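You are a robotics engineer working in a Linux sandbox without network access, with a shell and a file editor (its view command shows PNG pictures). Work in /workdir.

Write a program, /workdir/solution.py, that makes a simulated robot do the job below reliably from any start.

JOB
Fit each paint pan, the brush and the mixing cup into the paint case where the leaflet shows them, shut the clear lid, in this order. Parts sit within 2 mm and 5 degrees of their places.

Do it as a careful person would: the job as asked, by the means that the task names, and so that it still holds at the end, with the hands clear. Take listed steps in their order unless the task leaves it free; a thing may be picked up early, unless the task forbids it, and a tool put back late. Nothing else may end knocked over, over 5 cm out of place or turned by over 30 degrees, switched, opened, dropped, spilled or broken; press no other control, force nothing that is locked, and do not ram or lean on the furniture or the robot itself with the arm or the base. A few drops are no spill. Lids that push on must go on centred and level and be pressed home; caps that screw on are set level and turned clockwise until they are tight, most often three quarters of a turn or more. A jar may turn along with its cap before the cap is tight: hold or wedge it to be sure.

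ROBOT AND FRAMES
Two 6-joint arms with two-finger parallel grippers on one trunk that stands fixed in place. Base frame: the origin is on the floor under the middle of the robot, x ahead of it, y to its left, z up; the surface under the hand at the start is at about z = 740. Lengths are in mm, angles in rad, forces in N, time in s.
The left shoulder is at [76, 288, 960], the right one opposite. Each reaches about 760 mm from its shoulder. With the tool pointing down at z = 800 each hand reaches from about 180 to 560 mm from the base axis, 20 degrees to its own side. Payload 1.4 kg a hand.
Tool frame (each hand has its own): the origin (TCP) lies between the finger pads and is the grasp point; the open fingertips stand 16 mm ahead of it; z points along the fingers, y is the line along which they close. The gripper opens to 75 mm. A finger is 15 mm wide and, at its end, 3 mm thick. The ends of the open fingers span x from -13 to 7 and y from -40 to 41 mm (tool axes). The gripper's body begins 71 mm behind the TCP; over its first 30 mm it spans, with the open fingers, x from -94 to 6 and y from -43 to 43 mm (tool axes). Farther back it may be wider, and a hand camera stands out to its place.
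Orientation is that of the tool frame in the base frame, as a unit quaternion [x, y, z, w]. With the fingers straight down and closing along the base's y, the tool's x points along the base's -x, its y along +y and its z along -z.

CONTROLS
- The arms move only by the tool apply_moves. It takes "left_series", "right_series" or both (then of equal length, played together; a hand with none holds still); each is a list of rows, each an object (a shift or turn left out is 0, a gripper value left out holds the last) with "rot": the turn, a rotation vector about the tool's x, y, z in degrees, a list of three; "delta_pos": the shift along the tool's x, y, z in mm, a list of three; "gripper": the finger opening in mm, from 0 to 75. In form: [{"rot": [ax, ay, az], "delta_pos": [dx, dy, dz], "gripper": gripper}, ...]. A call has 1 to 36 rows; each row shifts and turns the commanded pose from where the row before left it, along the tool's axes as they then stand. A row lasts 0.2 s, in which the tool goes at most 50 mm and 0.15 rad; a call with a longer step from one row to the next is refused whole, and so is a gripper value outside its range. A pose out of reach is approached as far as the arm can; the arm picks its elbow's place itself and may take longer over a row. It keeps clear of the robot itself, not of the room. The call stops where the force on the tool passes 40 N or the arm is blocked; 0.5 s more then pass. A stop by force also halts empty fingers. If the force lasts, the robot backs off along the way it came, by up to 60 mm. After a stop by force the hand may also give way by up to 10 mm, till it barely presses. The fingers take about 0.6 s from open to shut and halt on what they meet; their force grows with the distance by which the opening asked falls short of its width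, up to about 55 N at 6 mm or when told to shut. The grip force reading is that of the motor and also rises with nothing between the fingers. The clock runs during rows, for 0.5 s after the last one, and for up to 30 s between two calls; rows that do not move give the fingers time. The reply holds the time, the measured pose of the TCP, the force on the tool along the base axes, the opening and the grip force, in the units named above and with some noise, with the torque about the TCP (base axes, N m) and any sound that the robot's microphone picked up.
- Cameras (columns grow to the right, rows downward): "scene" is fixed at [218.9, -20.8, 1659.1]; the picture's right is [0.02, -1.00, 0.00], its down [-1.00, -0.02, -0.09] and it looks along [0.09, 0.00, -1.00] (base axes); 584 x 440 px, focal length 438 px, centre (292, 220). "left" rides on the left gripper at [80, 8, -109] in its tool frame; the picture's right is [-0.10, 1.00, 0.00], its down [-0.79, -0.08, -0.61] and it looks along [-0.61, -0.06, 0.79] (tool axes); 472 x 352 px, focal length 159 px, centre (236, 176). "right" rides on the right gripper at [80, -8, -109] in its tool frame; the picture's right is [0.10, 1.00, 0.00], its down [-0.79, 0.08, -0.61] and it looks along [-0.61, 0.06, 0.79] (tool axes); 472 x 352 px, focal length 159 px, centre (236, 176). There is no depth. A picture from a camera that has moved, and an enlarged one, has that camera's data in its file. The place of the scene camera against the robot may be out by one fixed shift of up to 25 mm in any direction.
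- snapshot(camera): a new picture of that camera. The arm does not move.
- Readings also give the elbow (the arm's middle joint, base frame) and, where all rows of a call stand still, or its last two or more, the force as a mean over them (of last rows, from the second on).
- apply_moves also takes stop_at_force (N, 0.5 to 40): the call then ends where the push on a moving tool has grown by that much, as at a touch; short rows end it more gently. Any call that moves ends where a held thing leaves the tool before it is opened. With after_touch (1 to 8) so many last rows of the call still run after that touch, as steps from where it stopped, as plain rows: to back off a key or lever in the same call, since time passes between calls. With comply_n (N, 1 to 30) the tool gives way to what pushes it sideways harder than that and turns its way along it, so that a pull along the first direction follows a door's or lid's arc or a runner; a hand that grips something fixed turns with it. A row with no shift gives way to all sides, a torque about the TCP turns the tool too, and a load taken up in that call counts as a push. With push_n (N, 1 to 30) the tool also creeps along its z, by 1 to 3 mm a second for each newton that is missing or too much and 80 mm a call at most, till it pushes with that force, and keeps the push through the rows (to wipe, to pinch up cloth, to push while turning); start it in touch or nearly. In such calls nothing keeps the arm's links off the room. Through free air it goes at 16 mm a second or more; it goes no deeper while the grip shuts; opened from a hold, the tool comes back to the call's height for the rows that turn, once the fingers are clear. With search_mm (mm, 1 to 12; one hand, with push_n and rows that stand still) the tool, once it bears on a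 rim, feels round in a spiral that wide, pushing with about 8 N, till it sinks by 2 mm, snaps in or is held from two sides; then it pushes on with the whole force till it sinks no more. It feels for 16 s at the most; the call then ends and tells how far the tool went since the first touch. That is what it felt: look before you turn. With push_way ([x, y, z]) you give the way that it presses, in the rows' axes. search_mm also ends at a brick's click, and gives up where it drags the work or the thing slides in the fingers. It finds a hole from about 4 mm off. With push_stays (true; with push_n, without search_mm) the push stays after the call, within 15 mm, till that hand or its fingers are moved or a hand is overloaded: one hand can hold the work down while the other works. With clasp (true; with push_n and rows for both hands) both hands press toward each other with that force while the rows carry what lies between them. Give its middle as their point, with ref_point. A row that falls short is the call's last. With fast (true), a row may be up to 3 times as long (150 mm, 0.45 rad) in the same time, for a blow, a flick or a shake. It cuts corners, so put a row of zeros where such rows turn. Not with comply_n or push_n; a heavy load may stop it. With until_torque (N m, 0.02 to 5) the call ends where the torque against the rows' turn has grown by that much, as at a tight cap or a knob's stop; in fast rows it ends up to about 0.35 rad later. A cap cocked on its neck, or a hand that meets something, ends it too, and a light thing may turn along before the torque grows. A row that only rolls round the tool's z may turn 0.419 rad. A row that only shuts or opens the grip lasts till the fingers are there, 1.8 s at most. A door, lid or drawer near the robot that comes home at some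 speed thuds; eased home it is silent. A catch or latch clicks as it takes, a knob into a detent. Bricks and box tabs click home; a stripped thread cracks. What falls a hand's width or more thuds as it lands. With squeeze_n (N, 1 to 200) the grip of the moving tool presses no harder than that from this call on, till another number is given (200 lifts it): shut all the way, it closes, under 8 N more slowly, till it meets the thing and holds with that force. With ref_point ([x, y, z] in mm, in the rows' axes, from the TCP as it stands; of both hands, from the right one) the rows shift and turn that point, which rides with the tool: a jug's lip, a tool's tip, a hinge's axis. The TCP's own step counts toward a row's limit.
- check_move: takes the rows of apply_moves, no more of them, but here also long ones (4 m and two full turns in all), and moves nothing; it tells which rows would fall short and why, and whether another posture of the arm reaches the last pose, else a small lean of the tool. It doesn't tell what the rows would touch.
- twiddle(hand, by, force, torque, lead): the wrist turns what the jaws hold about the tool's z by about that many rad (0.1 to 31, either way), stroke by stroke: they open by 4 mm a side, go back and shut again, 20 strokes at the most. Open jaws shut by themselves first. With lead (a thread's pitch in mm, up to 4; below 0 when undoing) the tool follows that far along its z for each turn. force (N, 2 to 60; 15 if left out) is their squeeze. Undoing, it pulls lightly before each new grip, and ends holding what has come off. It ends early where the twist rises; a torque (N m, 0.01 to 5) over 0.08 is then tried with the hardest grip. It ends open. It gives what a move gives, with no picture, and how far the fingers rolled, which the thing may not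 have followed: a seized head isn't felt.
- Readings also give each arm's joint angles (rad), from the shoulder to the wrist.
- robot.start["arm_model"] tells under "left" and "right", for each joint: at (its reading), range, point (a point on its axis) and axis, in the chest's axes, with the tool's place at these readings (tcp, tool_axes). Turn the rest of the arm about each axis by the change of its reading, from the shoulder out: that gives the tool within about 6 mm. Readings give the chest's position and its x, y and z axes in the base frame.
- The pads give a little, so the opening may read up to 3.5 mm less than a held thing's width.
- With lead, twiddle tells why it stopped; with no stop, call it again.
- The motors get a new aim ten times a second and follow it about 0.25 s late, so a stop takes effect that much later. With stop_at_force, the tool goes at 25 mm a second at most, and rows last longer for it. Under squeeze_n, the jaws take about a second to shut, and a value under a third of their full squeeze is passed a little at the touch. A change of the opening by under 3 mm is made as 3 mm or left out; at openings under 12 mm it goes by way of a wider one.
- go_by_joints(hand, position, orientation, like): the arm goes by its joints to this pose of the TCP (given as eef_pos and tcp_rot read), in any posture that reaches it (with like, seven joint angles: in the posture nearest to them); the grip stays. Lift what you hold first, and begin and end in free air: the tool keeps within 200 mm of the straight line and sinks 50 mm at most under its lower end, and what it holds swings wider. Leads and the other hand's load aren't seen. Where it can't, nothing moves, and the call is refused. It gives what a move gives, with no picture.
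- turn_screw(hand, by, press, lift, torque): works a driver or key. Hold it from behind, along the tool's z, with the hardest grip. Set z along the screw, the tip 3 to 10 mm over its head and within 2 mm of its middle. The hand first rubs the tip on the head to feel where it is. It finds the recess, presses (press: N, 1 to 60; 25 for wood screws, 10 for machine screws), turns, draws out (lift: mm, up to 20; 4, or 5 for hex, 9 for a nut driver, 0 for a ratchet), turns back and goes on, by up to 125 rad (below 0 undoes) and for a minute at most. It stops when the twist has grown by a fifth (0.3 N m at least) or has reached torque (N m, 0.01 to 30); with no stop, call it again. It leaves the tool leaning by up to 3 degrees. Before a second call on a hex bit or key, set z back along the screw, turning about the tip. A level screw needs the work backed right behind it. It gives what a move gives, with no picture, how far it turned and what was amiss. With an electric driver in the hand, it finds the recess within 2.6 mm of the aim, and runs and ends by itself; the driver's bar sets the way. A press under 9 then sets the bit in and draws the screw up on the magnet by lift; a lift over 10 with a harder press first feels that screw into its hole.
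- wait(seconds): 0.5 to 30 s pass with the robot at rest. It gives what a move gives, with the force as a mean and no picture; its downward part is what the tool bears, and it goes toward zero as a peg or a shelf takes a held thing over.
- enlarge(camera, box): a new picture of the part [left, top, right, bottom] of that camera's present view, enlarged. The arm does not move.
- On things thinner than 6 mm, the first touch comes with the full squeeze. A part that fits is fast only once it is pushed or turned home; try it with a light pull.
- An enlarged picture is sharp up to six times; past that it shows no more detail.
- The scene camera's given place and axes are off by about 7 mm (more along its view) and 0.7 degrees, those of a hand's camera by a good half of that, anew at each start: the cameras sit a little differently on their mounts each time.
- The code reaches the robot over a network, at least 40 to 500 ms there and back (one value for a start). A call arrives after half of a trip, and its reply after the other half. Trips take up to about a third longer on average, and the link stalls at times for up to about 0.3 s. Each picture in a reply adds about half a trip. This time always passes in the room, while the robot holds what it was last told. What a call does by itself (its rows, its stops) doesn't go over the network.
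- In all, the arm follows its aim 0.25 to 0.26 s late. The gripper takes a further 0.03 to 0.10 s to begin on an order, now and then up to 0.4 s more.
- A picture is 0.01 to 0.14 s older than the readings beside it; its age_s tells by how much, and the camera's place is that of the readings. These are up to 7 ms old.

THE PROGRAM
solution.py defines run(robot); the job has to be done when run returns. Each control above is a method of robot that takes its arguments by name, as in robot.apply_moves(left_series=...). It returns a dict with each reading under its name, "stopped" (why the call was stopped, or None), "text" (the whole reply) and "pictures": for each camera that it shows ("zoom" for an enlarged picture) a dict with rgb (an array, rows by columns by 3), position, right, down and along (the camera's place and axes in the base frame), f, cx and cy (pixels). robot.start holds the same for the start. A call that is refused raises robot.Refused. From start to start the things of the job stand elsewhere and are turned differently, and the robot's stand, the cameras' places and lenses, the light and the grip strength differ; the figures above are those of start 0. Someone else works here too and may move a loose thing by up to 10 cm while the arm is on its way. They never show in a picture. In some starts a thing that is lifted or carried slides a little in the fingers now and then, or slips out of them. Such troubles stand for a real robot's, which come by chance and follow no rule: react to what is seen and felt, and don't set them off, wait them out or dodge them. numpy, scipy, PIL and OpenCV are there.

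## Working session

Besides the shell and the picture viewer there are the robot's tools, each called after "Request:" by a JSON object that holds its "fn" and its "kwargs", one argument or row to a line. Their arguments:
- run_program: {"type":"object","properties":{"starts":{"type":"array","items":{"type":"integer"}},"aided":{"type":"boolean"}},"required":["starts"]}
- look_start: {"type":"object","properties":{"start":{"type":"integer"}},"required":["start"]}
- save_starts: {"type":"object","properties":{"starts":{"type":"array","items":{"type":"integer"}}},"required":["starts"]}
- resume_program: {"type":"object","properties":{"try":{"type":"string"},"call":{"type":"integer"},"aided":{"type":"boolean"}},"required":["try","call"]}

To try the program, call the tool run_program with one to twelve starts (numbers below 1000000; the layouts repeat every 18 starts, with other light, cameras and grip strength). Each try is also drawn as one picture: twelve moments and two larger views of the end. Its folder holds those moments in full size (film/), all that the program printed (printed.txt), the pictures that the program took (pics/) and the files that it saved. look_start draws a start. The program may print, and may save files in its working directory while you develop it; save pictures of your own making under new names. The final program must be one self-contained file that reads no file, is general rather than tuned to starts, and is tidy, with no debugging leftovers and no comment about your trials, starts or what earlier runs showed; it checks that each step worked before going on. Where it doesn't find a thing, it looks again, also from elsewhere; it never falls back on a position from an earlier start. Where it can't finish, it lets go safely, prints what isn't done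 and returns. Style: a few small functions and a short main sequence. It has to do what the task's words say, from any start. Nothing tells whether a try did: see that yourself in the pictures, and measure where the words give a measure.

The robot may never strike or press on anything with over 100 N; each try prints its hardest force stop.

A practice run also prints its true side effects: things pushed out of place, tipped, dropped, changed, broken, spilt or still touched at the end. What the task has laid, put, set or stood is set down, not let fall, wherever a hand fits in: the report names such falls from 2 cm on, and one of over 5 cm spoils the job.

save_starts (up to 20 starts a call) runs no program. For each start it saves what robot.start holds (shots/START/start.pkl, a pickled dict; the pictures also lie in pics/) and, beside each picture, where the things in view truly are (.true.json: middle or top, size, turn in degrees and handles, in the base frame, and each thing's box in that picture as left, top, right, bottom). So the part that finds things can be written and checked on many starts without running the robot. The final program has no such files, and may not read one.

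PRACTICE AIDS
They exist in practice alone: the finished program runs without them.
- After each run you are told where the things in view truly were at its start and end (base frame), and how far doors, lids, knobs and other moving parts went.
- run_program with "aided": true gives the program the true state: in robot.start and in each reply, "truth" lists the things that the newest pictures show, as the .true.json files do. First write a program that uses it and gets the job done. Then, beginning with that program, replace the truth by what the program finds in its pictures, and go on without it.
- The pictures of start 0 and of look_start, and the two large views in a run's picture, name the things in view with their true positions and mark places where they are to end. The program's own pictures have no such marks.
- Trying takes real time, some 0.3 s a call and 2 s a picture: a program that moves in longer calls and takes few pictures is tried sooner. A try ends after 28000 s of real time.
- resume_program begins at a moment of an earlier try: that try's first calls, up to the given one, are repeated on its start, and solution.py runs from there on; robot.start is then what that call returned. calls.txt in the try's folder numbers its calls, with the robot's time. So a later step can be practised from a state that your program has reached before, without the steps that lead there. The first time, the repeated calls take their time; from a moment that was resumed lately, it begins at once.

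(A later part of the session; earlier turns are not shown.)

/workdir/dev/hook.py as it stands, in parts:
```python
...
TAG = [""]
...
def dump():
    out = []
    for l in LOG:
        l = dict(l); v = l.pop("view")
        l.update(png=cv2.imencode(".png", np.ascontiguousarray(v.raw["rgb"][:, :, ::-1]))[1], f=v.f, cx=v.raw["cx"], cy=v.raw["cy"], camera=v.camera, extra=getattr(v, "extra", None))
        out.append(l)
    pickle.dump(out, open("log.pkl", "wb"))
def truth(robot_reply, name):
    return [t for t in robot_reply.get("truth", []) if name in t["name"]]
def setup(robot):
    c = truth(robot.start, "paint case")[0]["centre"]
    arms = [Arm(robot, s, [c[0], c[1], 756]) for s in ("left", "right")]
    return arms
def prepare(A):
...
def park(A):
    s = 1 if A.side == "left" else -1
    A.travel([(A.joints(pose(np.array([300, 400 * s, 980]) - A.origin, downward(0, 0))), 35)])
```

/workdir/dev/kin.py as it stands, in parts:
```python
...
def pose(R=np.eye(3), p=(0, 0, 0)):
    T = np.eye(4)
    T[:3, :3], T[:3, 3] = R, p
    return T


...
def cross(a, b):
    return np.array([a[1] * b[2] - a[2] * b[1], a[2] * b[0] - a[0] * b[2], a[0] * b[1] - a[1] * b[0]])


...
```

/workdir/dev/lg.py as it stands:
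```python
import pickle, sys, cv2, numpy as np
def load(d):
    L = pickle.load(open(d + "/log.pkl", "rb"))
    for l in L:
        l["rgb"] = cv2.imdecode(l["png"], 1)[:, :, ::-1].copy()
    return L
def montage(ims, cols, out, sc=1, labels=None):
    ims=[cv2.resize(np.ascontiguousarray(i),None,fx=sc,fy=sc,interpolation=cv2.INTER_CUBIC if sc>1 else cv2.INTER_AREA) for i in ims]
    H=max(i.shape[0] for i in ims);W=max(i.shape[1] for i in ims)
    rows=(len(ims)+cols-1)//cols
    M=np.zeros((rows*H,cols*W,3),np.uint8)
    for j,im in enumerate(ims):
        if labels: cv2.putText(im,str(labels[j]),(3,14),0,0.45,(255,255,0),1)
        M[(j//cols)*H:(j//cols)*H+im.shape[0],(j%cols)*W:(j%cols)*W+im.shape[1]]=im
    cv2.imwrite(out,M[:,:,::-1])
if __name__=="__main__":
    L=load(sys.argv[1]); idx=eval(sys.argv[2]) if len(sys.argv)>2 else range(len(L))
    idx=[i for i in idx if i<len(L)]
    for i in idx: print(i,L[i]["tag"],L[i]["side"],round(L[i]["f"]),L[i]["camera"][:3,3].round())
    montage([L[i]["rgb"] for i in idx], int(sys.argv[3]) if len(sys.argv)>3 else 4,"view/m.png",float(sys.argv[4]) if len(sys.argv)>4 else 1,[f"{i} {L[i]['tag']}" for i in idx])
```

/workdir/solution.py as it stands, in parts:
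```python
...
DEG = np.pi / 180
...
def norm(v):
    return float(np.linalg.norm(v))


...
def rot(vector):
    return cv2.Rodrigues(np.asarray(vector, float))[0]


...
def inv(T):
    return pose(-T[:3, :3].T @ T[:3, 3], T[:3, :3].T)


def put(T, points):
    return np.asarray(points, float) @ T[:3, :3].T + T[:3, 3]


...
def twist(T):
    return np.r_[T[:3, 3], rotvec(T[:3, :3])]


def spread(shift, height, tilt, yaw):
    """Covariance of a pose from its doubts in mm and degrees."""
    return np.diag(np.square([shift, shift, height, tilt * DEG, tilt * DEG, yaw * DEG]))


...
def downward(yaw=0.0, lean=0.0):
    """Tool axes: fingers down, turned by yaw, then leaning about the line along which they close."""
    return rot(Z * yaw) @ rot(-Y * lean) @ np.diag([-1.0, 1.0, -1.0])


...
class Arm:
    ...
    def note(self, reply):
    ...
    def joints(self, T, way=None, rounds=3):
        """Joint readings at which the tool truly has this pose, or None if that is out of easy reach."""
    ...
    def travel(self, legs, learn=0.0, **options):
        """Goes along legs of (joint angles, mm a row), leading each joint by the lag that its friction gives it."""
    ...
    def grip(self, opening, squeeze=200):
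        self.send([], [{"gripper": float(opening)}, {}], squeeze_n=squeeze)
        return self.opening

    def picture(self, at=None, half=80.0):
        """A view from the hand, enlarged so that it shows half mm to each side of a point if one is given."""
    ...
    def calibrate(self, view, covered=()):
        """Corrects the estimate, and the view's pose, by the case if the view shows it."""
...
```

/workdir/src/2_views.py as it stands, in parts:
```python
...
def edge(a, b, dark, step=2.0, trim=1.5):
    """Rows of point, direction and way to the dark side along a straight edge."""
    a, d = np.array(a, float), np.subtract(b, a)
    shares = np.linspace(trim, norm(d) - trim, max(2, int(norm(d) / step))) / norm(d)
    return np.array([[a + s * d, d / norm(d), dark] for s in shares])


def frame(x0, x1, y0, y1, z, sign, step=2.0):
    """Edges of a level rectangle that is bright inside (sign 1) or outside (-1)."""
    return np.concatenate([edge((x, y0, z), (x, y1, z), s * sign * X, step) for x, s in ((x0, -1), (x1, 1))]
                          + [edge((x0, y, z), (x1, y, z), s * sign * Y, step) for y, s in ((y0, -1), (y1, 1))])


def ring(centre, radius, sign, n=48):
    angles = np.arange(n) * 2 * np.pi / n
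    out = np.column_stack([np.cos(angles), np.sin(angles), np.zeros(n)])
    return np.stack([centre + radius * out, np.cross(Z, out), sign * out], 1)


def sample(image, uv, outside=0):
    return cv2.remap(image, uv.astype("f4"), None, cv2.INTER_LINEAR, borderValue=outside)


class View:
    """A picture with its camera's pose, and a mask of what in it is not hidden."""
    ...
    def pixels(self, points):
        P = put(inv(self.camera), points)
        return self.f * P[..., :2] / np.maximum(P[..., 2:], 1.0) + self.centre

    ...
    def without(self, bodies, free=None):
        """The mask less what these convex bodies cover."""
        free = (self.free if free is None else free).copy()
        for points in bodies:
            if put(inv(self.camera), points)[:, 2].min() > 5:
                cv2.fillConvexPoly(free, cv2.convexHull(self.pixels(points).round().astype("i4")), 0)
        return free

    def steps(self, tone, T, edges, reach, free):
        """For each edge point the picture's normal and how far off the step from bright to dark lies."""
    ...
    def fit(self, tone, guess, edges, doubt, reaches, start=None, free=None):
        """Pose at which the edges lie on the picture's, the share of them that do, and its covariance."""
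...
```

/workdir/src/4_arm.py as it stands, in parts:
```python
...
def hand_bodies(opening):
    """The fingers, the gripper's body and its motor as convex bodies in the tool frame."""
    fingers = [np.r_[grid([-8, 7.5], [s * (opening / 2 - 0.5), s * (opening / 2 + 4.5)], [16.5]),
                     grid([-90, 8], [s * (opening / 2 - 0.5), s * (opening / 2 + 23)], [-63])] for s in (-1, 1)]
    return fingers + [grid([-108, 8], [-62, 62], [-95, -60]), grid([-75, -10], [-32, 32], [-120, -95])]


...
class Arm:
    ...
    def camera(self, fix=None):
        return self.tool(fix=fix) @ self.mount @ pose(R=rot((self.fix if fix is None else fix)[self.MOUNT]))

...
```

View /workdir/view/m.png

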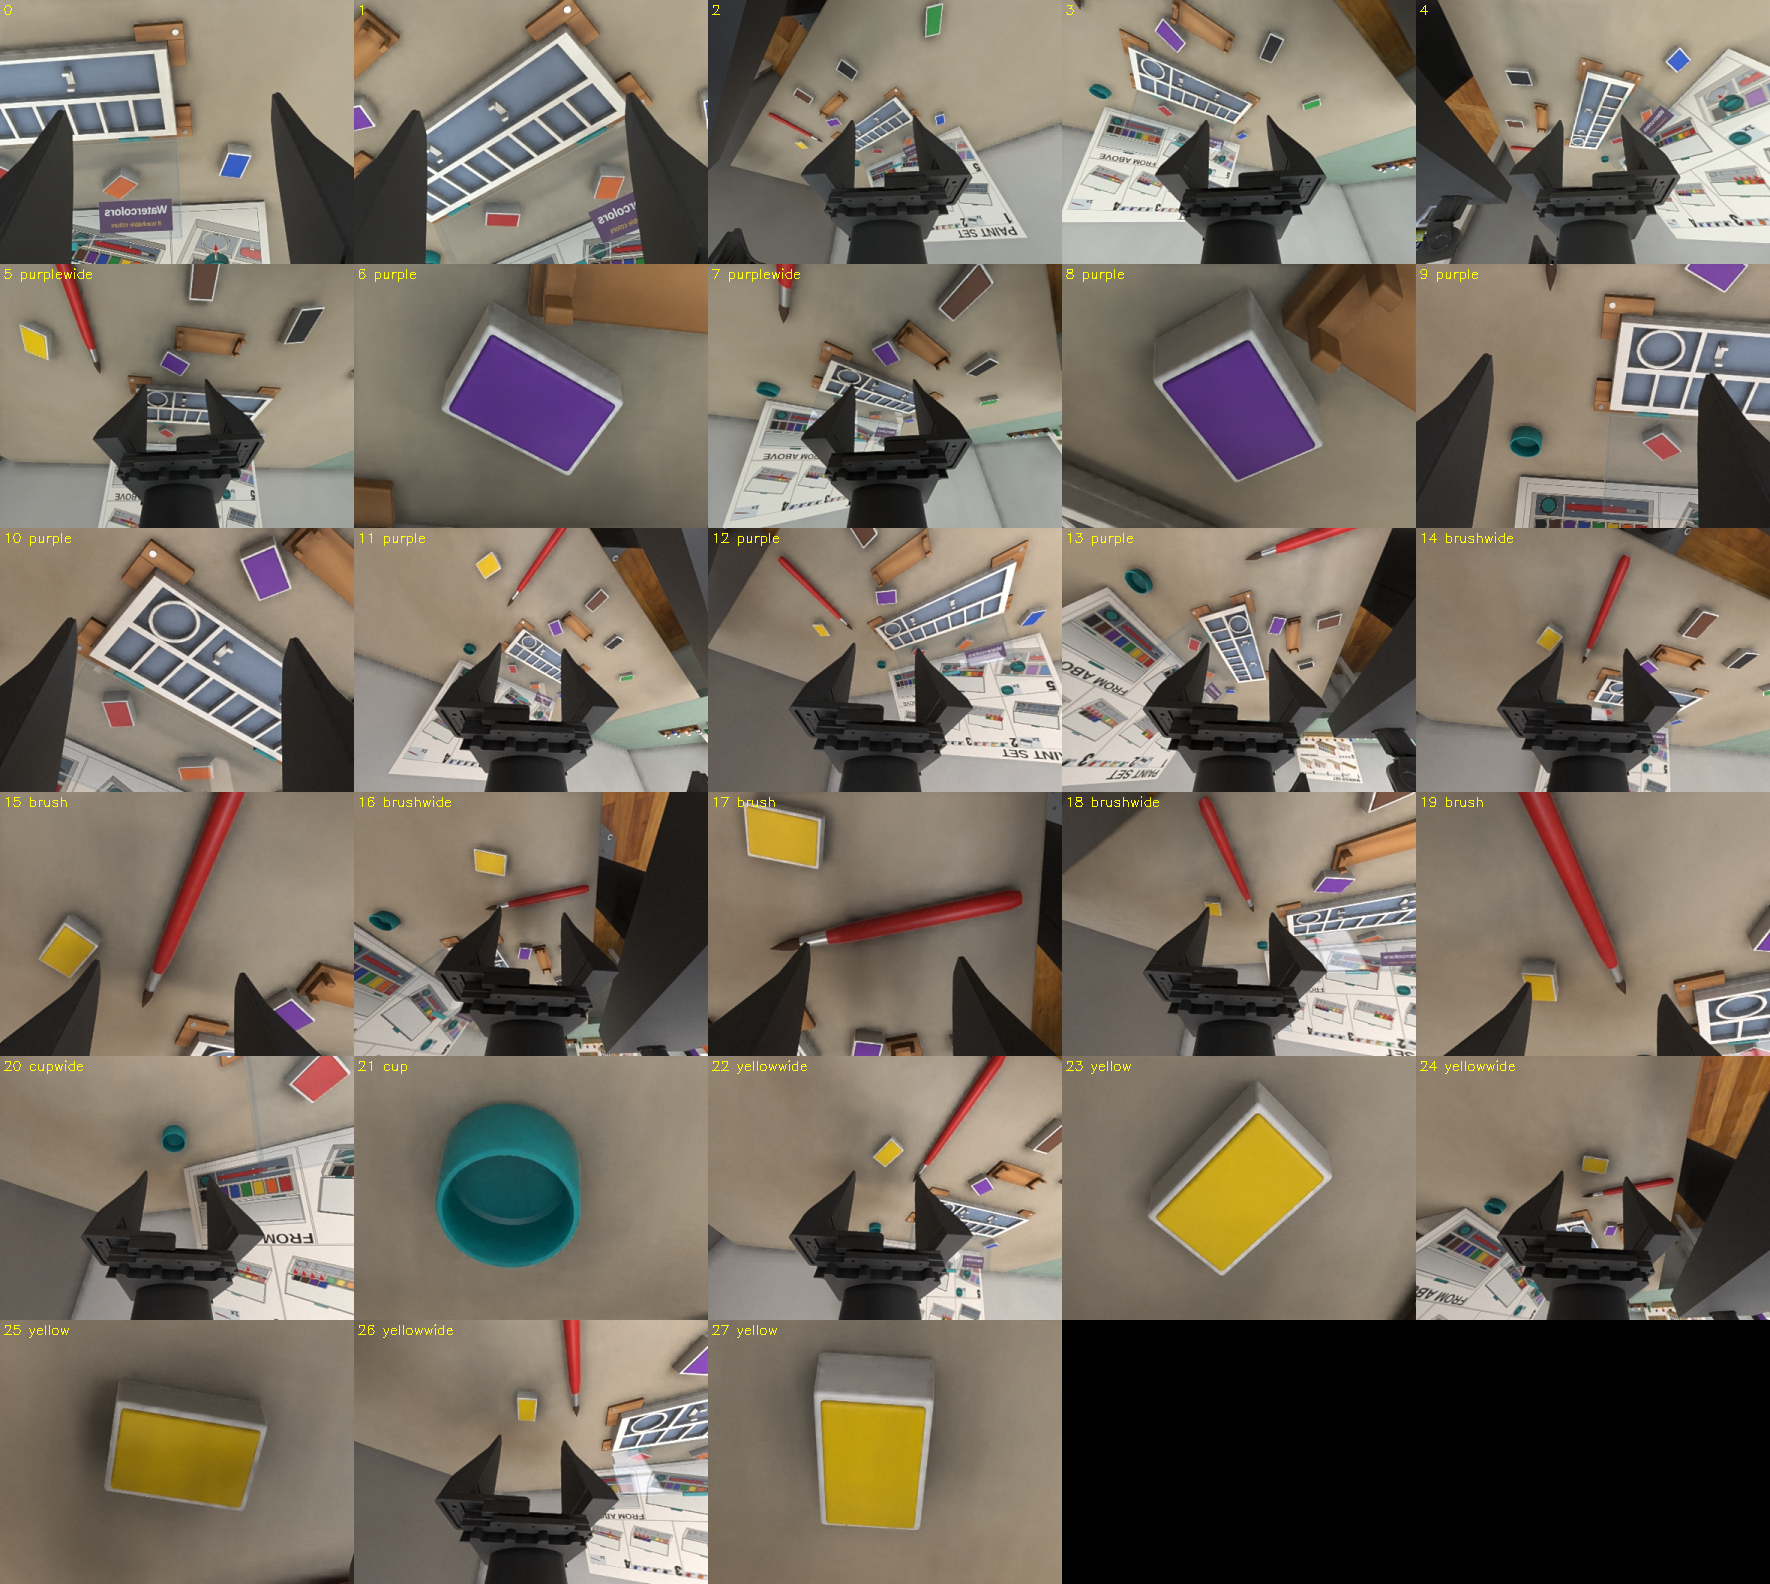

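```bash
cd /workdir; cat dev/base.py | head -30; cat > dev/S.py <<'EOF'
import glob, sys, pickle, json
import numpy as np
src = "".join(open(f).read() for f in sorted(glob.glob("/workdir/src/[0-9]_*.py")))
exec(compile(src, "src", "exec"))
sys.path.insert(0, "/workdir/dev")
from lg import load, montage
np.set_printoptions(precision=2, suppress=True, linewidth=200)
def mkview(l):
    v = View(dict(rgb=l["rgb"], f=l["f"], cx=l["cx"], cy=l["cy"]), l["camera"].copy())
    tool = l["camera"] @ inv(l["guess"]) @ l["tool"]
    v.free = v.without([put(tool, b) for b in hand_bodies(l["opening"])])
    v.raw = l["rgb"]; v.hand = tool
    return v
def draw(v, pts, im=None, col=(0, 255, 0), sc=2):
    if im is None: im = cv2.resize(v.raw, None, fx=sc, fy=sc, interpolation=cv2.INTER_CUBIC)
    for u in v.pixels(pts):
        u = (u + 0.5) * sc - 0.5
        if abs(u).max() < 5000: cv2.circle(im, (int(u[0] * 16), int(u[1] * 16)), 12, col, -1, cv2.LINE_AA, 4)
    return im
EOF
cat > dev/t_pan.py <<'EOF'
exec(open("/workdir/dev/S.py").read())
L = load("runs/009_start0")
for t in L[0]["truth"]: print(t)
EOF
python dev/t_pan.py; python dev/lg.py runs/009_start0 "[6,8,21,27]" 2 2
```

```text
import pickle
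np.set_printoptions(precision=2, suppress=True, linewidth=200)
LOG = []

def rows_to(A, B, mm=30.0, rad=0.1, least=1):
    turn = rotvec(A[:3, :3].T @ B[:3, :3])
    shift = B[:3, 3] - A[:3, 3]
    n = int(max(least, np.ceil(np.linalg.norm(shift) / mm), np.ceil(np.linalg.norm(turn) / rad)))
    return [{"delta_pos": ((A[:3, :3] @ rot(turn * i / n)).T @ shift / n).tolist(), "rot": np.degrees(turn / n).tolist()} for i in range(n)]

class Arm:
    def __init__(self, robot, side):
        self.robot, self.side = robot, side
        self.chain = Chain(robot.start["arm_model"][side], np.array(robot.start["chest position"]))
        self.note(robot.start)
        self.cmd = self.read.copy()
    def note(self, r):
        s = self.side
        if s + "_eef_pos" in r:
            self.read = pose(Rot.from_quat(r[s + "_tcp_rot"]).as_matrix(), r[s + "_eef_pos"])
            self.force = np.array(r.get(s + "_mean force", r[s + "_wrist_force"]))
            self.q = np.array(r[s + "_joint angles"])[Chain.JOINTS]
            self.opening = r[s + "_opening"]
            self.r = r
        return r
    def rows(self, rows, **kw):
        for i in range(0, len(rows), 36):
            r = self.note(self.robot.apply_moves(**{self.side + "_series": rows[i:i + 36]}, **kw))
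            if r["stopped"]:
{'name': 'red paint pan', 'centre': [510.0, -63.0, 747.0], 'size': [24.0, 36.0, 15.0], 'yaw': -46.0, 'tilt': 0, 'foot_top_z': [740.0, 755.0]}
{'name': 'orange paint pan', 'centre': [537.0, 52.0, 747.0], 'size': [24.0, 36.0, 15.0], 'yaw': -134.0, 'tilt': 0, 'foot_top_z': [740.0, 755.0]}
{'name': 'yellow paint pan', 'centre': [312.0, -233.0, 747.0], 'size': [24.0, 36.0, 15.0], 'yaw': 64.0, 'tilt': 0, 'foot_top_z': [740.0, 755.0]}
{'name': 'green paint pan', 'centre': [301.0, 242.0, 747.0], 'size': [24.0, 36.0, 15.0], 'yaw': 61.0, 'tilt': 0, 'foot_top_z': [740.0, 755.0]}
{'name': 'blue paint pan', 'centre': [512.0, 174.0, 747.0], 'size': [24.0, 36.0, 15.0], 'yaw': -106.0, 'tilt': 0, 'foot_top_z': [740.0, 755.0]}
{'name': 'purple paint pan', 'centre': [322.0, -61.0, 747.0], 'size': [24.0, 36.0, 15.0], 'yaw': 155.0, 'tilt': 0, 'foot_top_z': [740.0, 755.0]}
{'name': 'brown paint pan', 'centre': [231.0, -43.0, 747.0], 'size': [24.0, 36.0, 15.0], 'yaw': 94.0, 'tilt': 0, 'foot_top_z': [740.0, 755.0]}
{'name': 'black paint pan', 'centre': [260.0, 80.0, 747.0], 'size': [24.0, 36.0, 15.0], 'yaw': 101.0, 'tilt': 0, 'foot_top_z': [740.0, 755.0]}
{'name': 'paint brush', 'centre': [274.0, -171.0, 746.0], 'size': [158.0, 12.0, 12.0], 'yaw': 177.0, 'tilt': 0, 'foot_top_z': [740.0, 752.0]}
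{'name': 'mixing cup', 'centre': [522.0, -199.0, 748.0], 'size': [32.0, 32.0, 16.0], 'yaw': 110.0, 'tilt': 0, 'foot_top_z': [740.0, 756.0]}
{'name': 'clear lid', 'centre': [501.0, 0.0, 787.0], 'moves': 'turns', 'axis': [0.0, 1.0, 0.0], 'pivot': [463.0, 0.0, 756.0], 'now': 130.0, 'shut_open': [0.0, 130.0]}
{'name': 'paint case', 'centre': [415.0, 0.0, 749.0], 'size': [240.0, 92.0, 19.0], 'yaw': -90.0, 'tilt': 0, 'foot_top_z': [740.0, 759.0]}
{'name': 'leaflet', 'centre': [684.0, 0.0, 873.0], 'size': [420.0, 193.0, 265.0], 'yaw': -90.0, 'tilt': 0, 'foot_top_z': [740.0, 1005.0]}
6 purple left 952 [-176.  -69.  150.]
8 purple left 952 [-182. -131.  124.]
21 cup right 935 [  11. -153.  127.]
27 yellow right 934 [-199. -183.  120.]
```

View /workdir/view/m.png

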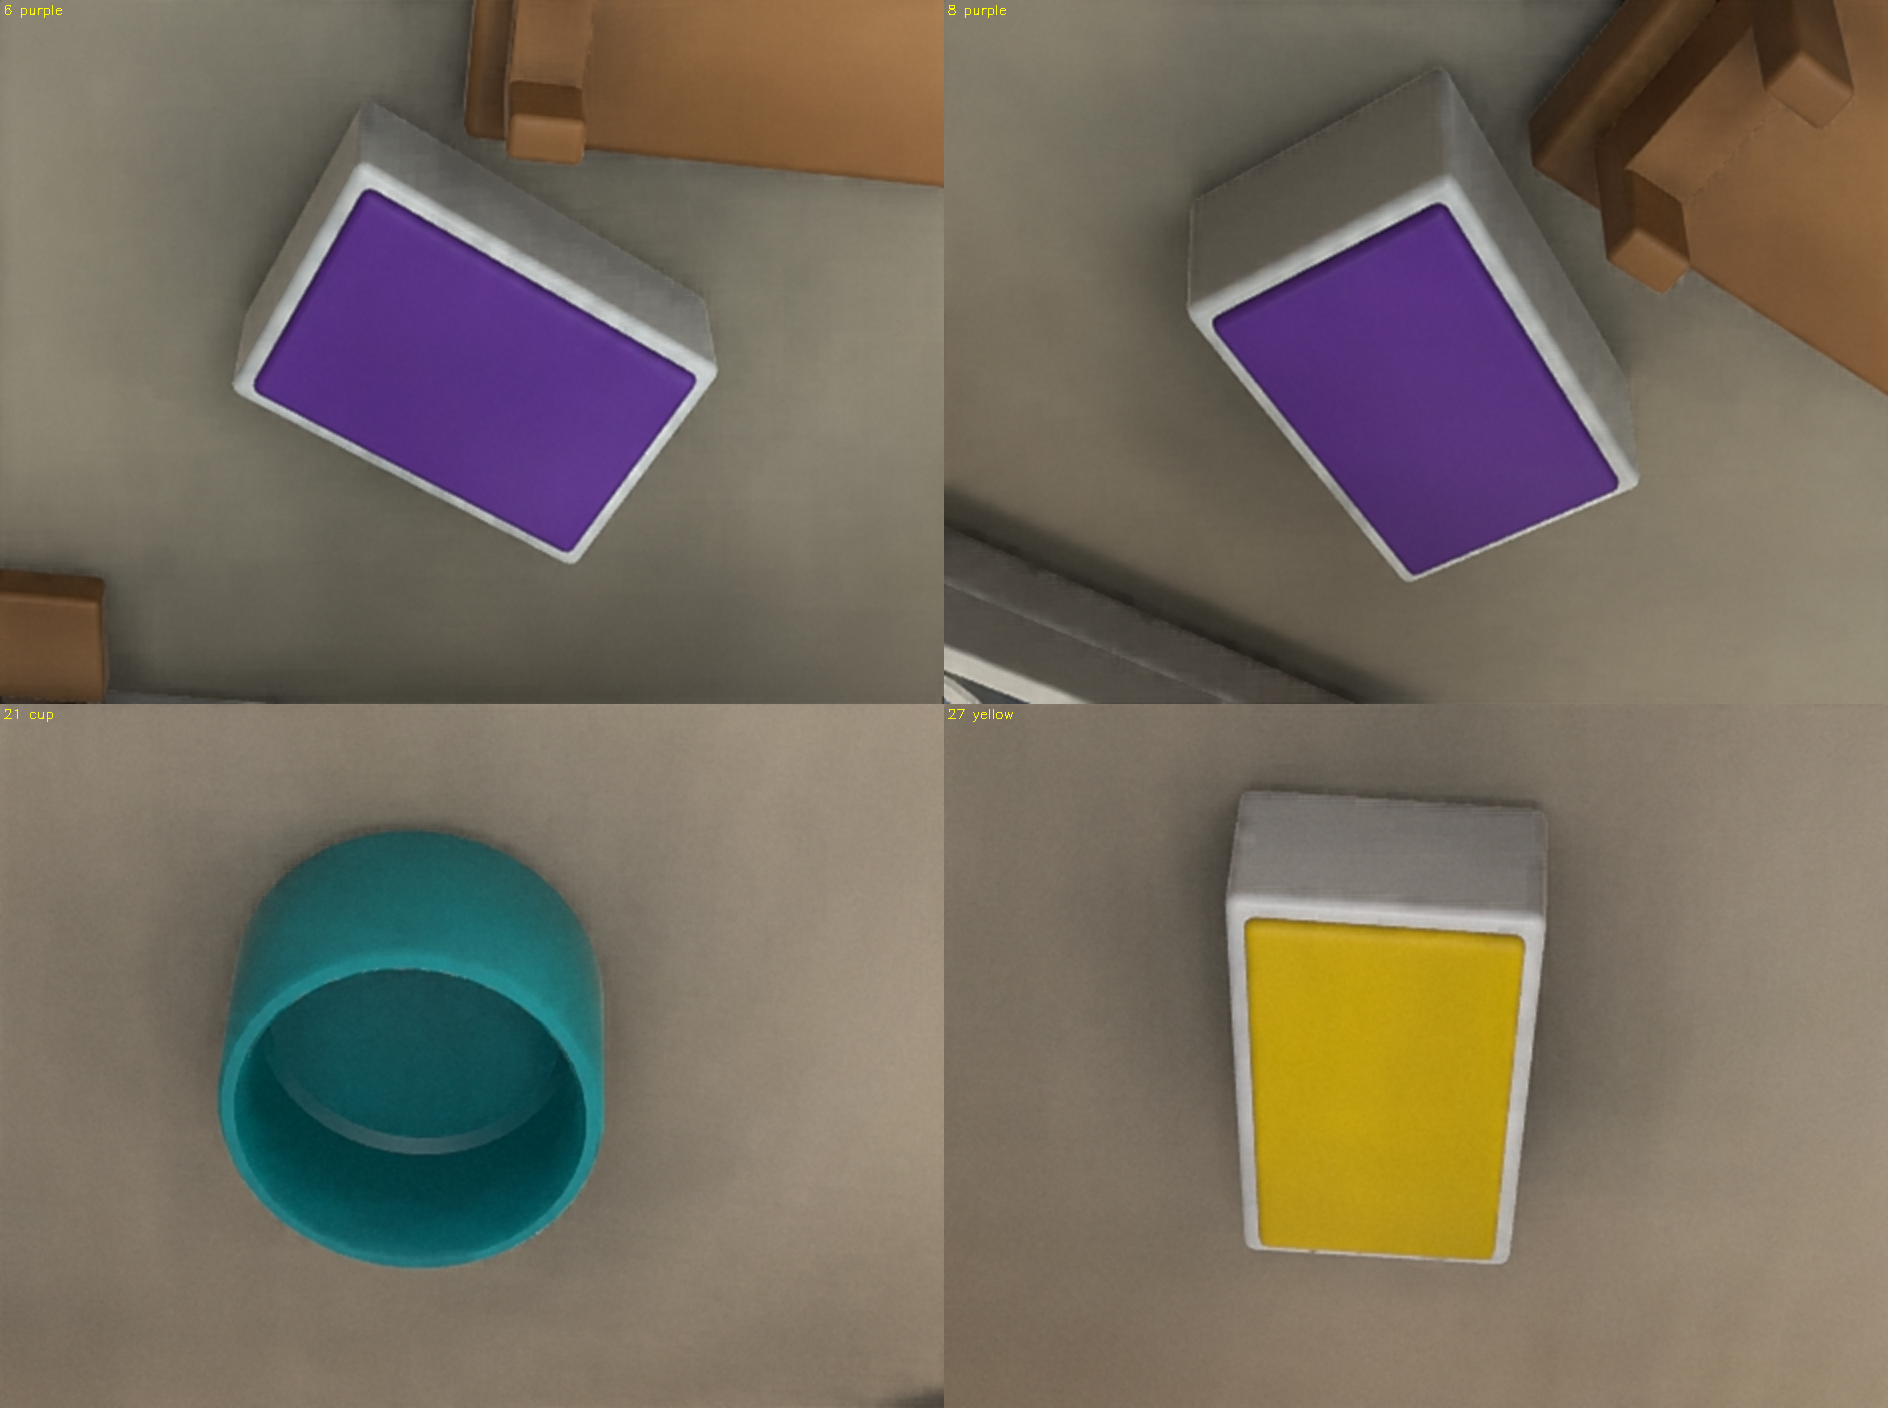

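```bash
cd /workdir; cat > dev/t_pan.py <<'EOF'
exec(open("/workdir/dev/S.py").read())
from scipy.optimize import least_squares
L = load("runs/009_start0")
def tr(name):
    t = [t for t in L[0]["truth"] if name in t["name"]][0]
    return pose([t["centre"][0] - 415, t["centre"][1], -16], rot(Z * t["yaw"] * DEG))
def rounded(eye, a, b, z0, z1, r, sign, step=1.0):
    out = []
    for n, half, along in ((X, a, b), (-X, a, b), (Y, b, a), (-Y, b, a)):
        d = cross(Z, n)
        c = n * (half - r) + Z * (z1 - r)
        e = eye[:3] - c; e = e - d * (e @ d); e /= norm(e)
        m = n * e[2] - Z * (e @ n)
        p = n * half + Z * z0 if e @ n > 0 else c + r * m
        out.append(edge(p - d * along, p + d * along, sign * m, step))
    return np.concatenate(out)
def paint(eye, p): return rounded(eye, p[0], p[1], p[2], p[3], p[4], -1)
def rim(eye, r=0.8, z=14):
    out = []
    for n, half, along in ((X, 12, 18), (-X, 12, 18), (Y, 18, 12), (-Y, 18, 12)):
        d = cross(Z, n)
        c = n * (half - r) + Z * (z - r)
        e = eye[:3] - c; e = e - d * (e @ d); e /= norm(e)
        m = n * e[2] - Z * (e @ n)
        if e @ n < 0:
            p = c + r * m
            out.append(edge(p - d * along, p + d * along, m, 1))
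    return np.concatenate(out)
p0 = [10.5, 16.5, 14, 15, 0.5]
ims = []
for i, name in ((6, "purple"), (8, "purple"), (23, "yellow"), (25, "yellow"), (27, "yellow")):
    v = mkview(L[i]); G = tr(name)
    T, share, cov = v.fit("white", G, lambda e: paint(e, p0), spread(5, 0.01, .1, 5), [25, 15, 8, 5, 3, 2, 2])
    print(i, twist(inv(G) @ T) * [1, 1, 1, 57, 57, 57], share)
    T2, share, cov = v.fit("white", G, lambda e: paint(e, p0), spread(5, 5, 5, 5), [5, 3, 2, 2], T)
    print("  free", twist(inv(G) @ T2) * [1, 1, 1, 57, 57, 57], share, np.sqrt(cov.diagonal()) * [1, 1, 1, 57, 57, 57])
    eye = inv(T) @ v.camera[:, 3]
    for E in (paint(eye, p0), rim(eye)):
        n, off, pts = v.steps("white", T, E, 5, None)
        sc = v.f / norm(eye[:3])
        keys = np.round(E[:, 1] @ [1, 2, 0])
        print("   ", [(tuple(E[keys == k][:, 0].mean(0).round(1)), round(np.median(off[keys == k]) / sc, 2)) for k in np.unique(keys)])
    im = draw(v, put(T, paint(eye, p0)[:, 0])); im = draw(v, put(T, rim(eye)[:, 0]), im, (255, 0, 0))
    im = draw(v, put(T, frame(-12, 12, -18, 18, 0, 1, 1)[:, 0]), im, (0, 255, 255)); ims.append(im)
montage(ims[:2] + ims[3:], 2, "view/m.png")
EOF
python dev/t_pan.py | sed 's/np.float64//g'
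```

```text
6 [ 0.89  0.22  0.   -0.03 -0.01 -0.08] 1.0
  free [ 1.28  0.4   0.76 -0.1  -0.17 -0.05] 1.0 [0.3  0.25 0.57 0.53 0.43 0.23]
    [(((-10.4), (0.0), (14.7)), (-0.04)), (((-0.0), (16.5), (14.0)), (-0.09)), (((0.0), (-16.5), (14.7)), (-0.11)), (((10.5), (0.0), (14.0)), (-0.04))]
    [(((-11.9), (0.0), (13.6)), (0.09)), (((-0.0), (-17.9), (13.5)), (0.15))]
8 [ 0.69  0.12  0.    0.04  0.02 -0.14] 1.0
  free [ 0.94  0.71  0.65  0.37  0.05 -0.26] 1.0 [0.27 0.47 0.55 0.24 0.37 0.14]
    [(((-10.5), (0.0), (14.7)), (-0.06)), (((-0.0), (16.5), (14.0)), (-0.01)), (((0.0), (-16.4), (14.8)), (-0.01)), (((10.5), (0.0), (14.0)), (-0.05))]
    [(((-11.9), (0.0), (13.5)), (0.13)), (((-0.0), (-17.8), (13.7)), (0.22))]
23 [-1.05  0.71  0.   -0.04  0.01 -0.08] 1.0
  free [-1.08  0.62  0.06 -0.52  0.03 -0.24] 1.0 [0.28 0.3  0.6  0.48 0.5  0.18]
    [(((-10.5), (0.0), (14.0)), (-0.0)), (((-0.0), (16.5), (14.0)), (-0.05)), (((0.0), (-16.5), (14.7)), (-0.06)), (((10.5), (0.0), (14.7)), (-0.0))]
    [(((-0.0), (-17.9), (13.5)), (0.1)), (((11.9), (-0.0), (13.5)), (0.05))]
25 [-1.72  1.27  0.    0.    0.03  0.05] 1.0
  free [-1.97  1.24  0.16 -0.06  0.69  0.03] 1.0 [0.26 0.16 0.49 0.62 0.41 0.27]
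    [(((-10.5), (0.0), (14.0)), (0.04)), (((-0.0), (16.5), (14.6)), (-0.02)), (((0.0), (-16.5), (14.0)), (-0.01)), (((10.4), (0.0), (14.7)), (0.04))]
    [(((0.0), (18.0), (13.4)), (-0.02)), (((-0.0), (-18.0), (13.2)), (0.01)), (((11.9), (-0.0), (13.6)), (0.07))]
27 [-2.6   1.09  0.    0.04  0.01 -0.5 ] 1.0
  free [-2.66  1.35  0.25  0.22  0.32 -0.54] 1.0 [0.11 0.44 0.48 0.19 0.41 0.13]
    [(((-10.5), (0.0), (14.6)), (-0.03)), (((-0.0), (16.5), (14.0)), (-0.0)), (((0.0), (-16.4), (14.9)), (0.01)), (((10.5), (0.0), (14.5)), (-0.03))]
    [(((-12.0), (0.0), (13.3)), (-0.02)), (((-0.0), (-17.8), (13.8)), (0.31)), (((12.0), (-0.0), (13.2)), (-0.01))]
```

View /workdir/view/m.png

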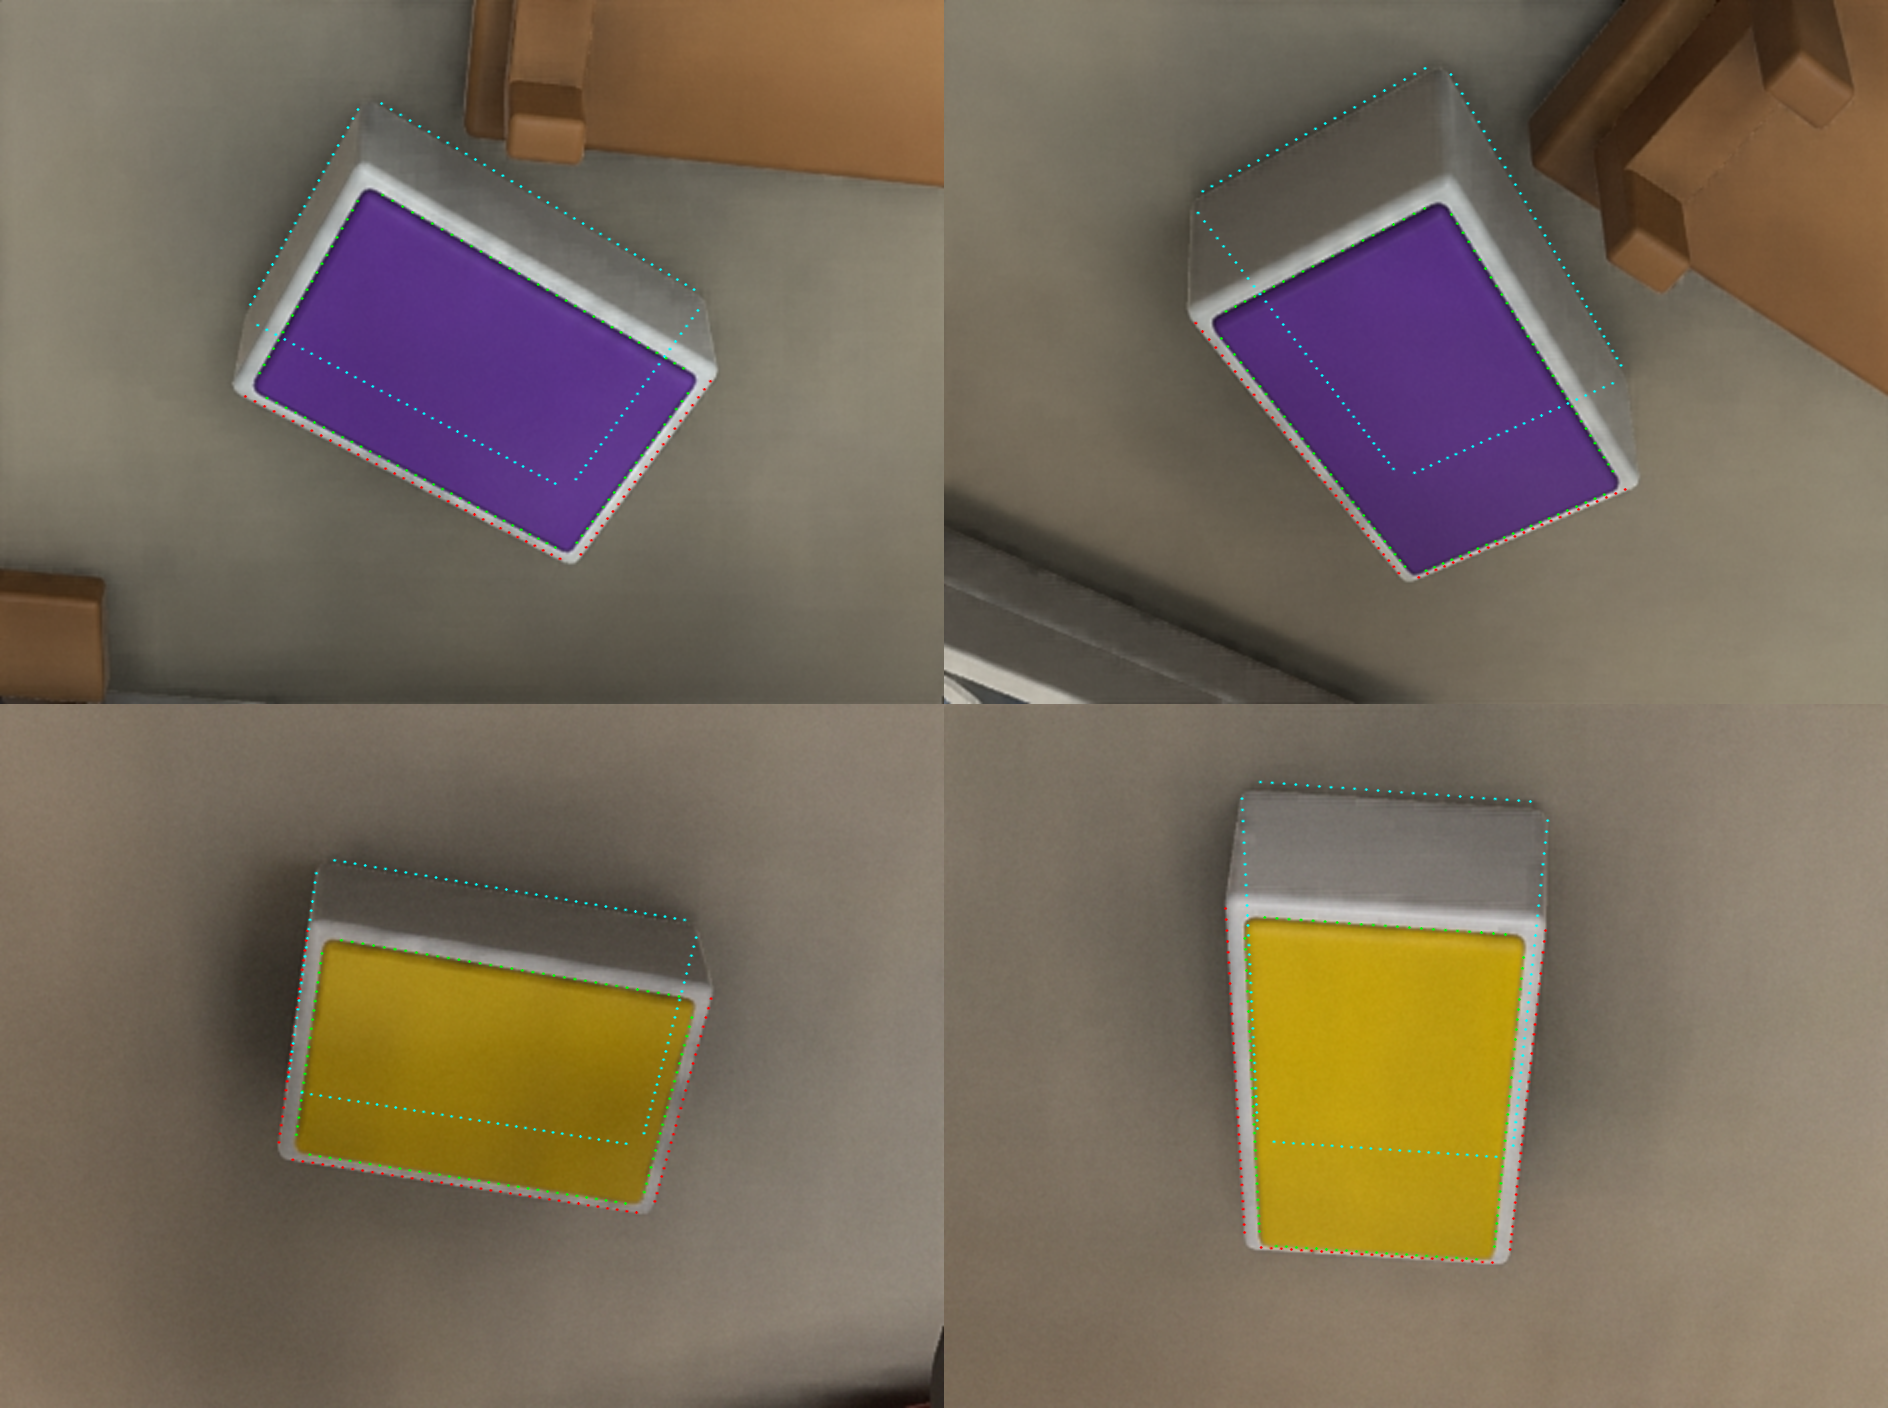

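```bash
cd /workdir; cat > dev/t_cup.py <<'EOF'
exec(open("/workdir/dev/S.py").read())
L = load("runs/009_start0")
def tr(name):
    t = [t for t in L[0]["truth"] if name in t["name"]][0]
    return pose([t["centre"][0] - 415, t["centre"][1], -16], rot(Z * t["yaw"] * DEG))
def cup(eye):
    E = ring(np.zeros(3), 16, 1, 72)
    near = E[:, 2] @ eye[:3] > 16
    E[:, 0, 2] = np.where(near, 0.4, 15.6)
    return E
v = mkview(L[21]); G = tr("cup")
T, share, cov = v.fit("teal", G, cup, spread(5, 0.01, .1, .1), [25, 15, 8, 5, 3, 2, 2])
print(twist(inv(G) @ T) * [1, 1, 1, 57, 57, 57], share)
T2, share, cov = v.fit("teal", G, cup, spread(5, 5, 5, .1), [5, 3, 2, 2], T)
print("  free", twist(inv(G) @ T2) * [1, 1, 1, 57, 57, 57], share, np.sqrt(cov.diagonal()) * [1, 1, 1, 57, 57, 57])
eye = inv(T) @ v.camera[:, 3]
print(v.steps("teal", T, cup(eye), 4, None)[1])
im = draw(v, put(T, cup(eye)[:, 0])); im = draw(v, put(T, ring(Z * 15.7, 14, 1)[:, 0]), im, (255, 0, 0))
ims = [im]
out = []
for i in (15, 17, 19):
    v = mkview(L[i]); G = tr("brush")
    xs, ys = np.meshgrid(np.arange(-90, 90, .1), np.arange(-13, 13, .1))
    uv = v.pixels(put(G, np.stack([xs, ys, 6 + 0 * xs], -1)))
    r = sample(v.raw, uv)
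    for x in range(-90, 90, 10): r[:12 if x else 40, (x + 90) * 10] = 255
    out.append(r)
    red = sample(v.tone["red"], uv)
    w = (red > 0.5 * (np.median(red) + np.percentile(red, 90))).sum(0) / 10
    print(i, [(x, w[(x + 90) * 10]) for x in range(-80, 85, 5)])
montage([im], 1, "view/m.png"); montage(out, 1, "view/m2.png")
EOF
python dev/t_cup.py | sed 's/np.float64//g'
```

```text
[-4.19  2.7  -0.    0.02 -0.01  0.  ] 1.0
  free [-4.94  2.1  -1.24  0.25  0.39 -0.  ] 1.0 [0.24 0.22 0.36 0.58 0.6  0.1 ]
[-0.64 -0.92 -0.72 -0.83 -0.81 -0.92 -0.92 -0.76 -0.97 -0.67 -1.01 -0.91 -0.87 -0.99 -0.84 -1.01 -0.79 -0.88 -0.89 -0.73 -0.63 -0.52 -0.36 -0.57 -0.33 -0.63 -0.87 -0.97 -1.27 -1.48 -1.51 -1.38 -1.38
 -1.43 -1.2  -1.34 -1.05 -1.18 -1.07 -1.11 -0.85 -0.88 -0.89 -0.87 -0.94 -0.91 -0.99 -0.96 -1.03 -1.04 -0.93 -1.04 -1.09 -1.24 -1.3  -1.37 -1.19 -1.27 -1.08 -1.25 -1.04 -0.7  -0.52  0.    0.35 -0.8
 -1.15 -0.76 -0.61 -0.68 -0.72 -0.84]
15 [(-80, (0.0)), (-75, (0.0)), (-70, (0.0)), (-65, (0.0)), (-60, (0.0)), (-55, (0.0)), (-50, (0.0)), (-45, (0.0)), (-40, (6.0)), (-35, (9.0)), (-30, (10.0)), (-25, (11.0)), (-20, (11.1)), (-15, (11.1)), (-10, (11.3)), (-5, (11.3)), (0, (11.3)), (5, (11.4)), (10, (11.4)), (15, (11.5)), (20, (11.5)), (25, (11.4)), (30, (11.6)), (35, (11.4)), (40, (11.5)), (45, (11.4)), (50, (11.4)), (55, (11.1)), (60, (10.8)), (65, (10.5)), (70, (3.7)), (75, (0.0)), (80, (0.0))]
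17 [(-80, (0.0)), (-75, (0.0)), (-70, (0.0)), (-65, (0.0)), (-60, (0.0)), (-55, (0.0)), (-50, (0.0)), (-45, (0.0)), (-40, (0.0)), (-35, (9.8)), (-30, (10.9)), (-25, (11.9)), (-20, (12.0)), (-15, (12.2)), (-10, (12.3)), (-5, (12.4)), (0, (12.4)), (5, (12.5)), (10, (12.4)), (15, (12.4)), (20, (12.3)), (25, (12.3)), (30, (12.1)), (35, (11.1)), (40, (11.0)), (45, (11.1)), (50, (11.2)), (55, (12.3)), (60, (12.4)), (65, (12.4)), (70, (12.5)), (75, (12.1)), (80, (9.2))]
19 [(-80, (0.0)), (-75, (0.0)), (-70, (0.0)), (-65, (0.0)), (-60, (0.0)), (-55, (0.0)), (-50, (0.0)), (-45, (0.0)), (-40, (8.1)), (-35, (9.7)), (-30, (10.7)), (-25, (11.5)), (-20, (11.6)), (-15, (11.7)), (-10, (11.7)), (-5, (11.8)), (0, (11.8)), (5, (11.8)), (10, (11.8)), (15, (11.9)), (20, (11.9)), (25, (11.9)), (30, (12.0)), (35, (12.0)), (40, (12.0)), (45, (12.1)), (50, (12.1)), (55, (12.1)), (60, (12.2)), (65, (12.0)), (70, (0.8)), (75, (0.0)), (80, (0.0))]
```

View /workdir/view/m2.png

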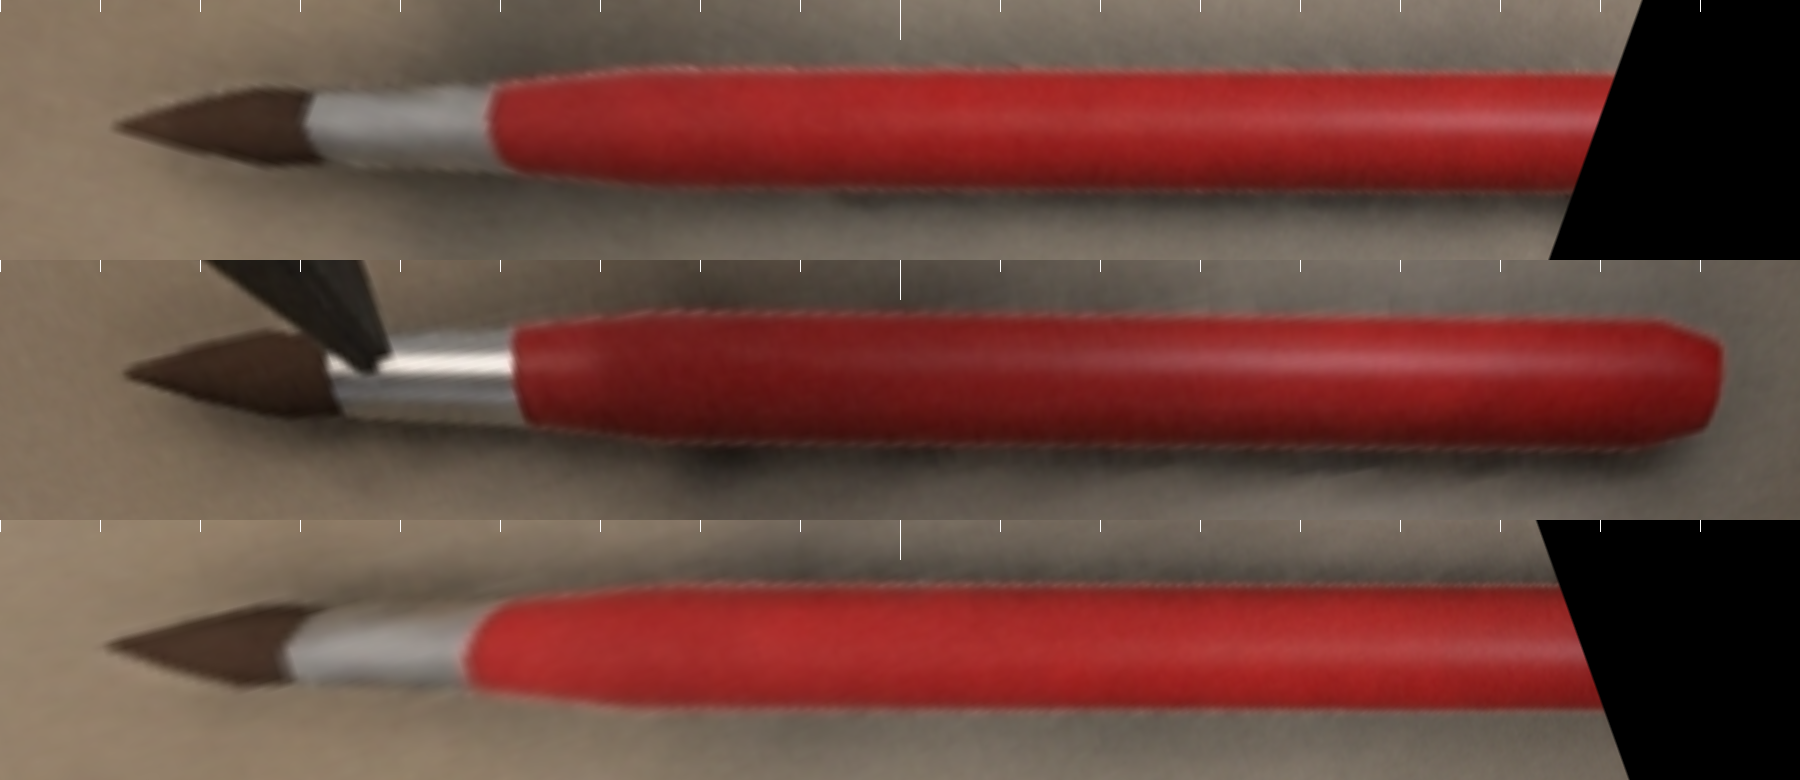

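```bash
cd /workdir; cat > dev/e6.py <<'EOF'
def lidnow(A):
    return truth(A.reply, "clear lid")[0]["now"] if truth(A.reply, "clear lid") else None
def run(robot):
    L, R = setup(robot)
    park(R)
    prepare(L)
    for p, yaw, lean in (((60, 170, 90), -1.57, 0.5), ((40, 30, 130), -1.57, 0.2), ((10, 40, 100), -0.3, 0.4)):
        q = L.joints(pose(p, downward(yaw, lean)))
        if q is None: print("no", p); continue
        L.travel([(q, 20)], .5); TAG[0] = "wide"
        L.calibrate(L.picture()); TAG[0] = "lid"
        L.picture((80, 110, 40), 70); L.picture((105, 0, 75), 45)
    L.grip(0)
    Rt = downward(-1.57, 0.0)
    def at(x, z): 
        q = L.joints(pose((x, 40, z + 16), Rt))
        if q is None: print("unreach", x, z)
        return q
    L.travel([(at(20, 130), 20), (at(136, 125), 20), (at(136, 52), 10)])
    path = [(120, 56), (105, 66), (90, 73), (75, 78), (60, 80)]
    for x, z in path:
        L.travel([(at(x, z), 4)]); L.note(robot.wait(seconds=0.5))
        print((x, z), put(L.tool(), [0, 0, 16]), lidnow(L), L.reply["left_mean force"])
    L.travel([(at(80, 80), 6)]); L.note(robot.wait(seconds=3)); L.note(robot.snapshot(camera="scene"))
    print("let go", lidnow(L))
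    for x, z in [(60, 80), (48, 80), (35, 79), (22, 75)]:
        L.travel([(at(x, z), 4)]); L.note(robot.wait(seconds=0.5))
        print((x, z), put(L.tool(), [0, 0, 16]), lidnow(L), L.reply["left_mean force"])
    L.travel([(at(40, 90), 6)]); L.note(robot.wait(seconds=3)); L.note(robot.snapshot(camera="scene"))
    print("let go", lidnow(L))
    for a in (70, 60, 50, 40, 30, 20, 14, 10, 6, 2, -4, -12, -20):
        x, z = 48 - 80 * np.cos(max(a, 0) * DEG), 80 * np.sin(a * DEG)
        L.travel([(at(x, z), 4)]); t = L.reply["text"]; L.note(robot.wait(seconds=0.5))
        print(a, (x, z), put(L.tool(), [0, 0, 16]), lidnow(L), L.reply["left_mean force"], [s for s in t.split("\n") if "ound" in s or "lick" in s])
    L.travel([(at(-32, 60), 10)]); L.grip(75); TAG[0] = "shut"
    L.calibrate(L.picture()); L.picture((-46, 0, 0), 45); L.picture((0, 110, 0), 70)
    print(lidnow(L), L.reply["text"])
    dump()
EOF
cat src/[1-4]_*.py dev/hook.py dev/e6.py > solution.py
```

```text
(no output)
```

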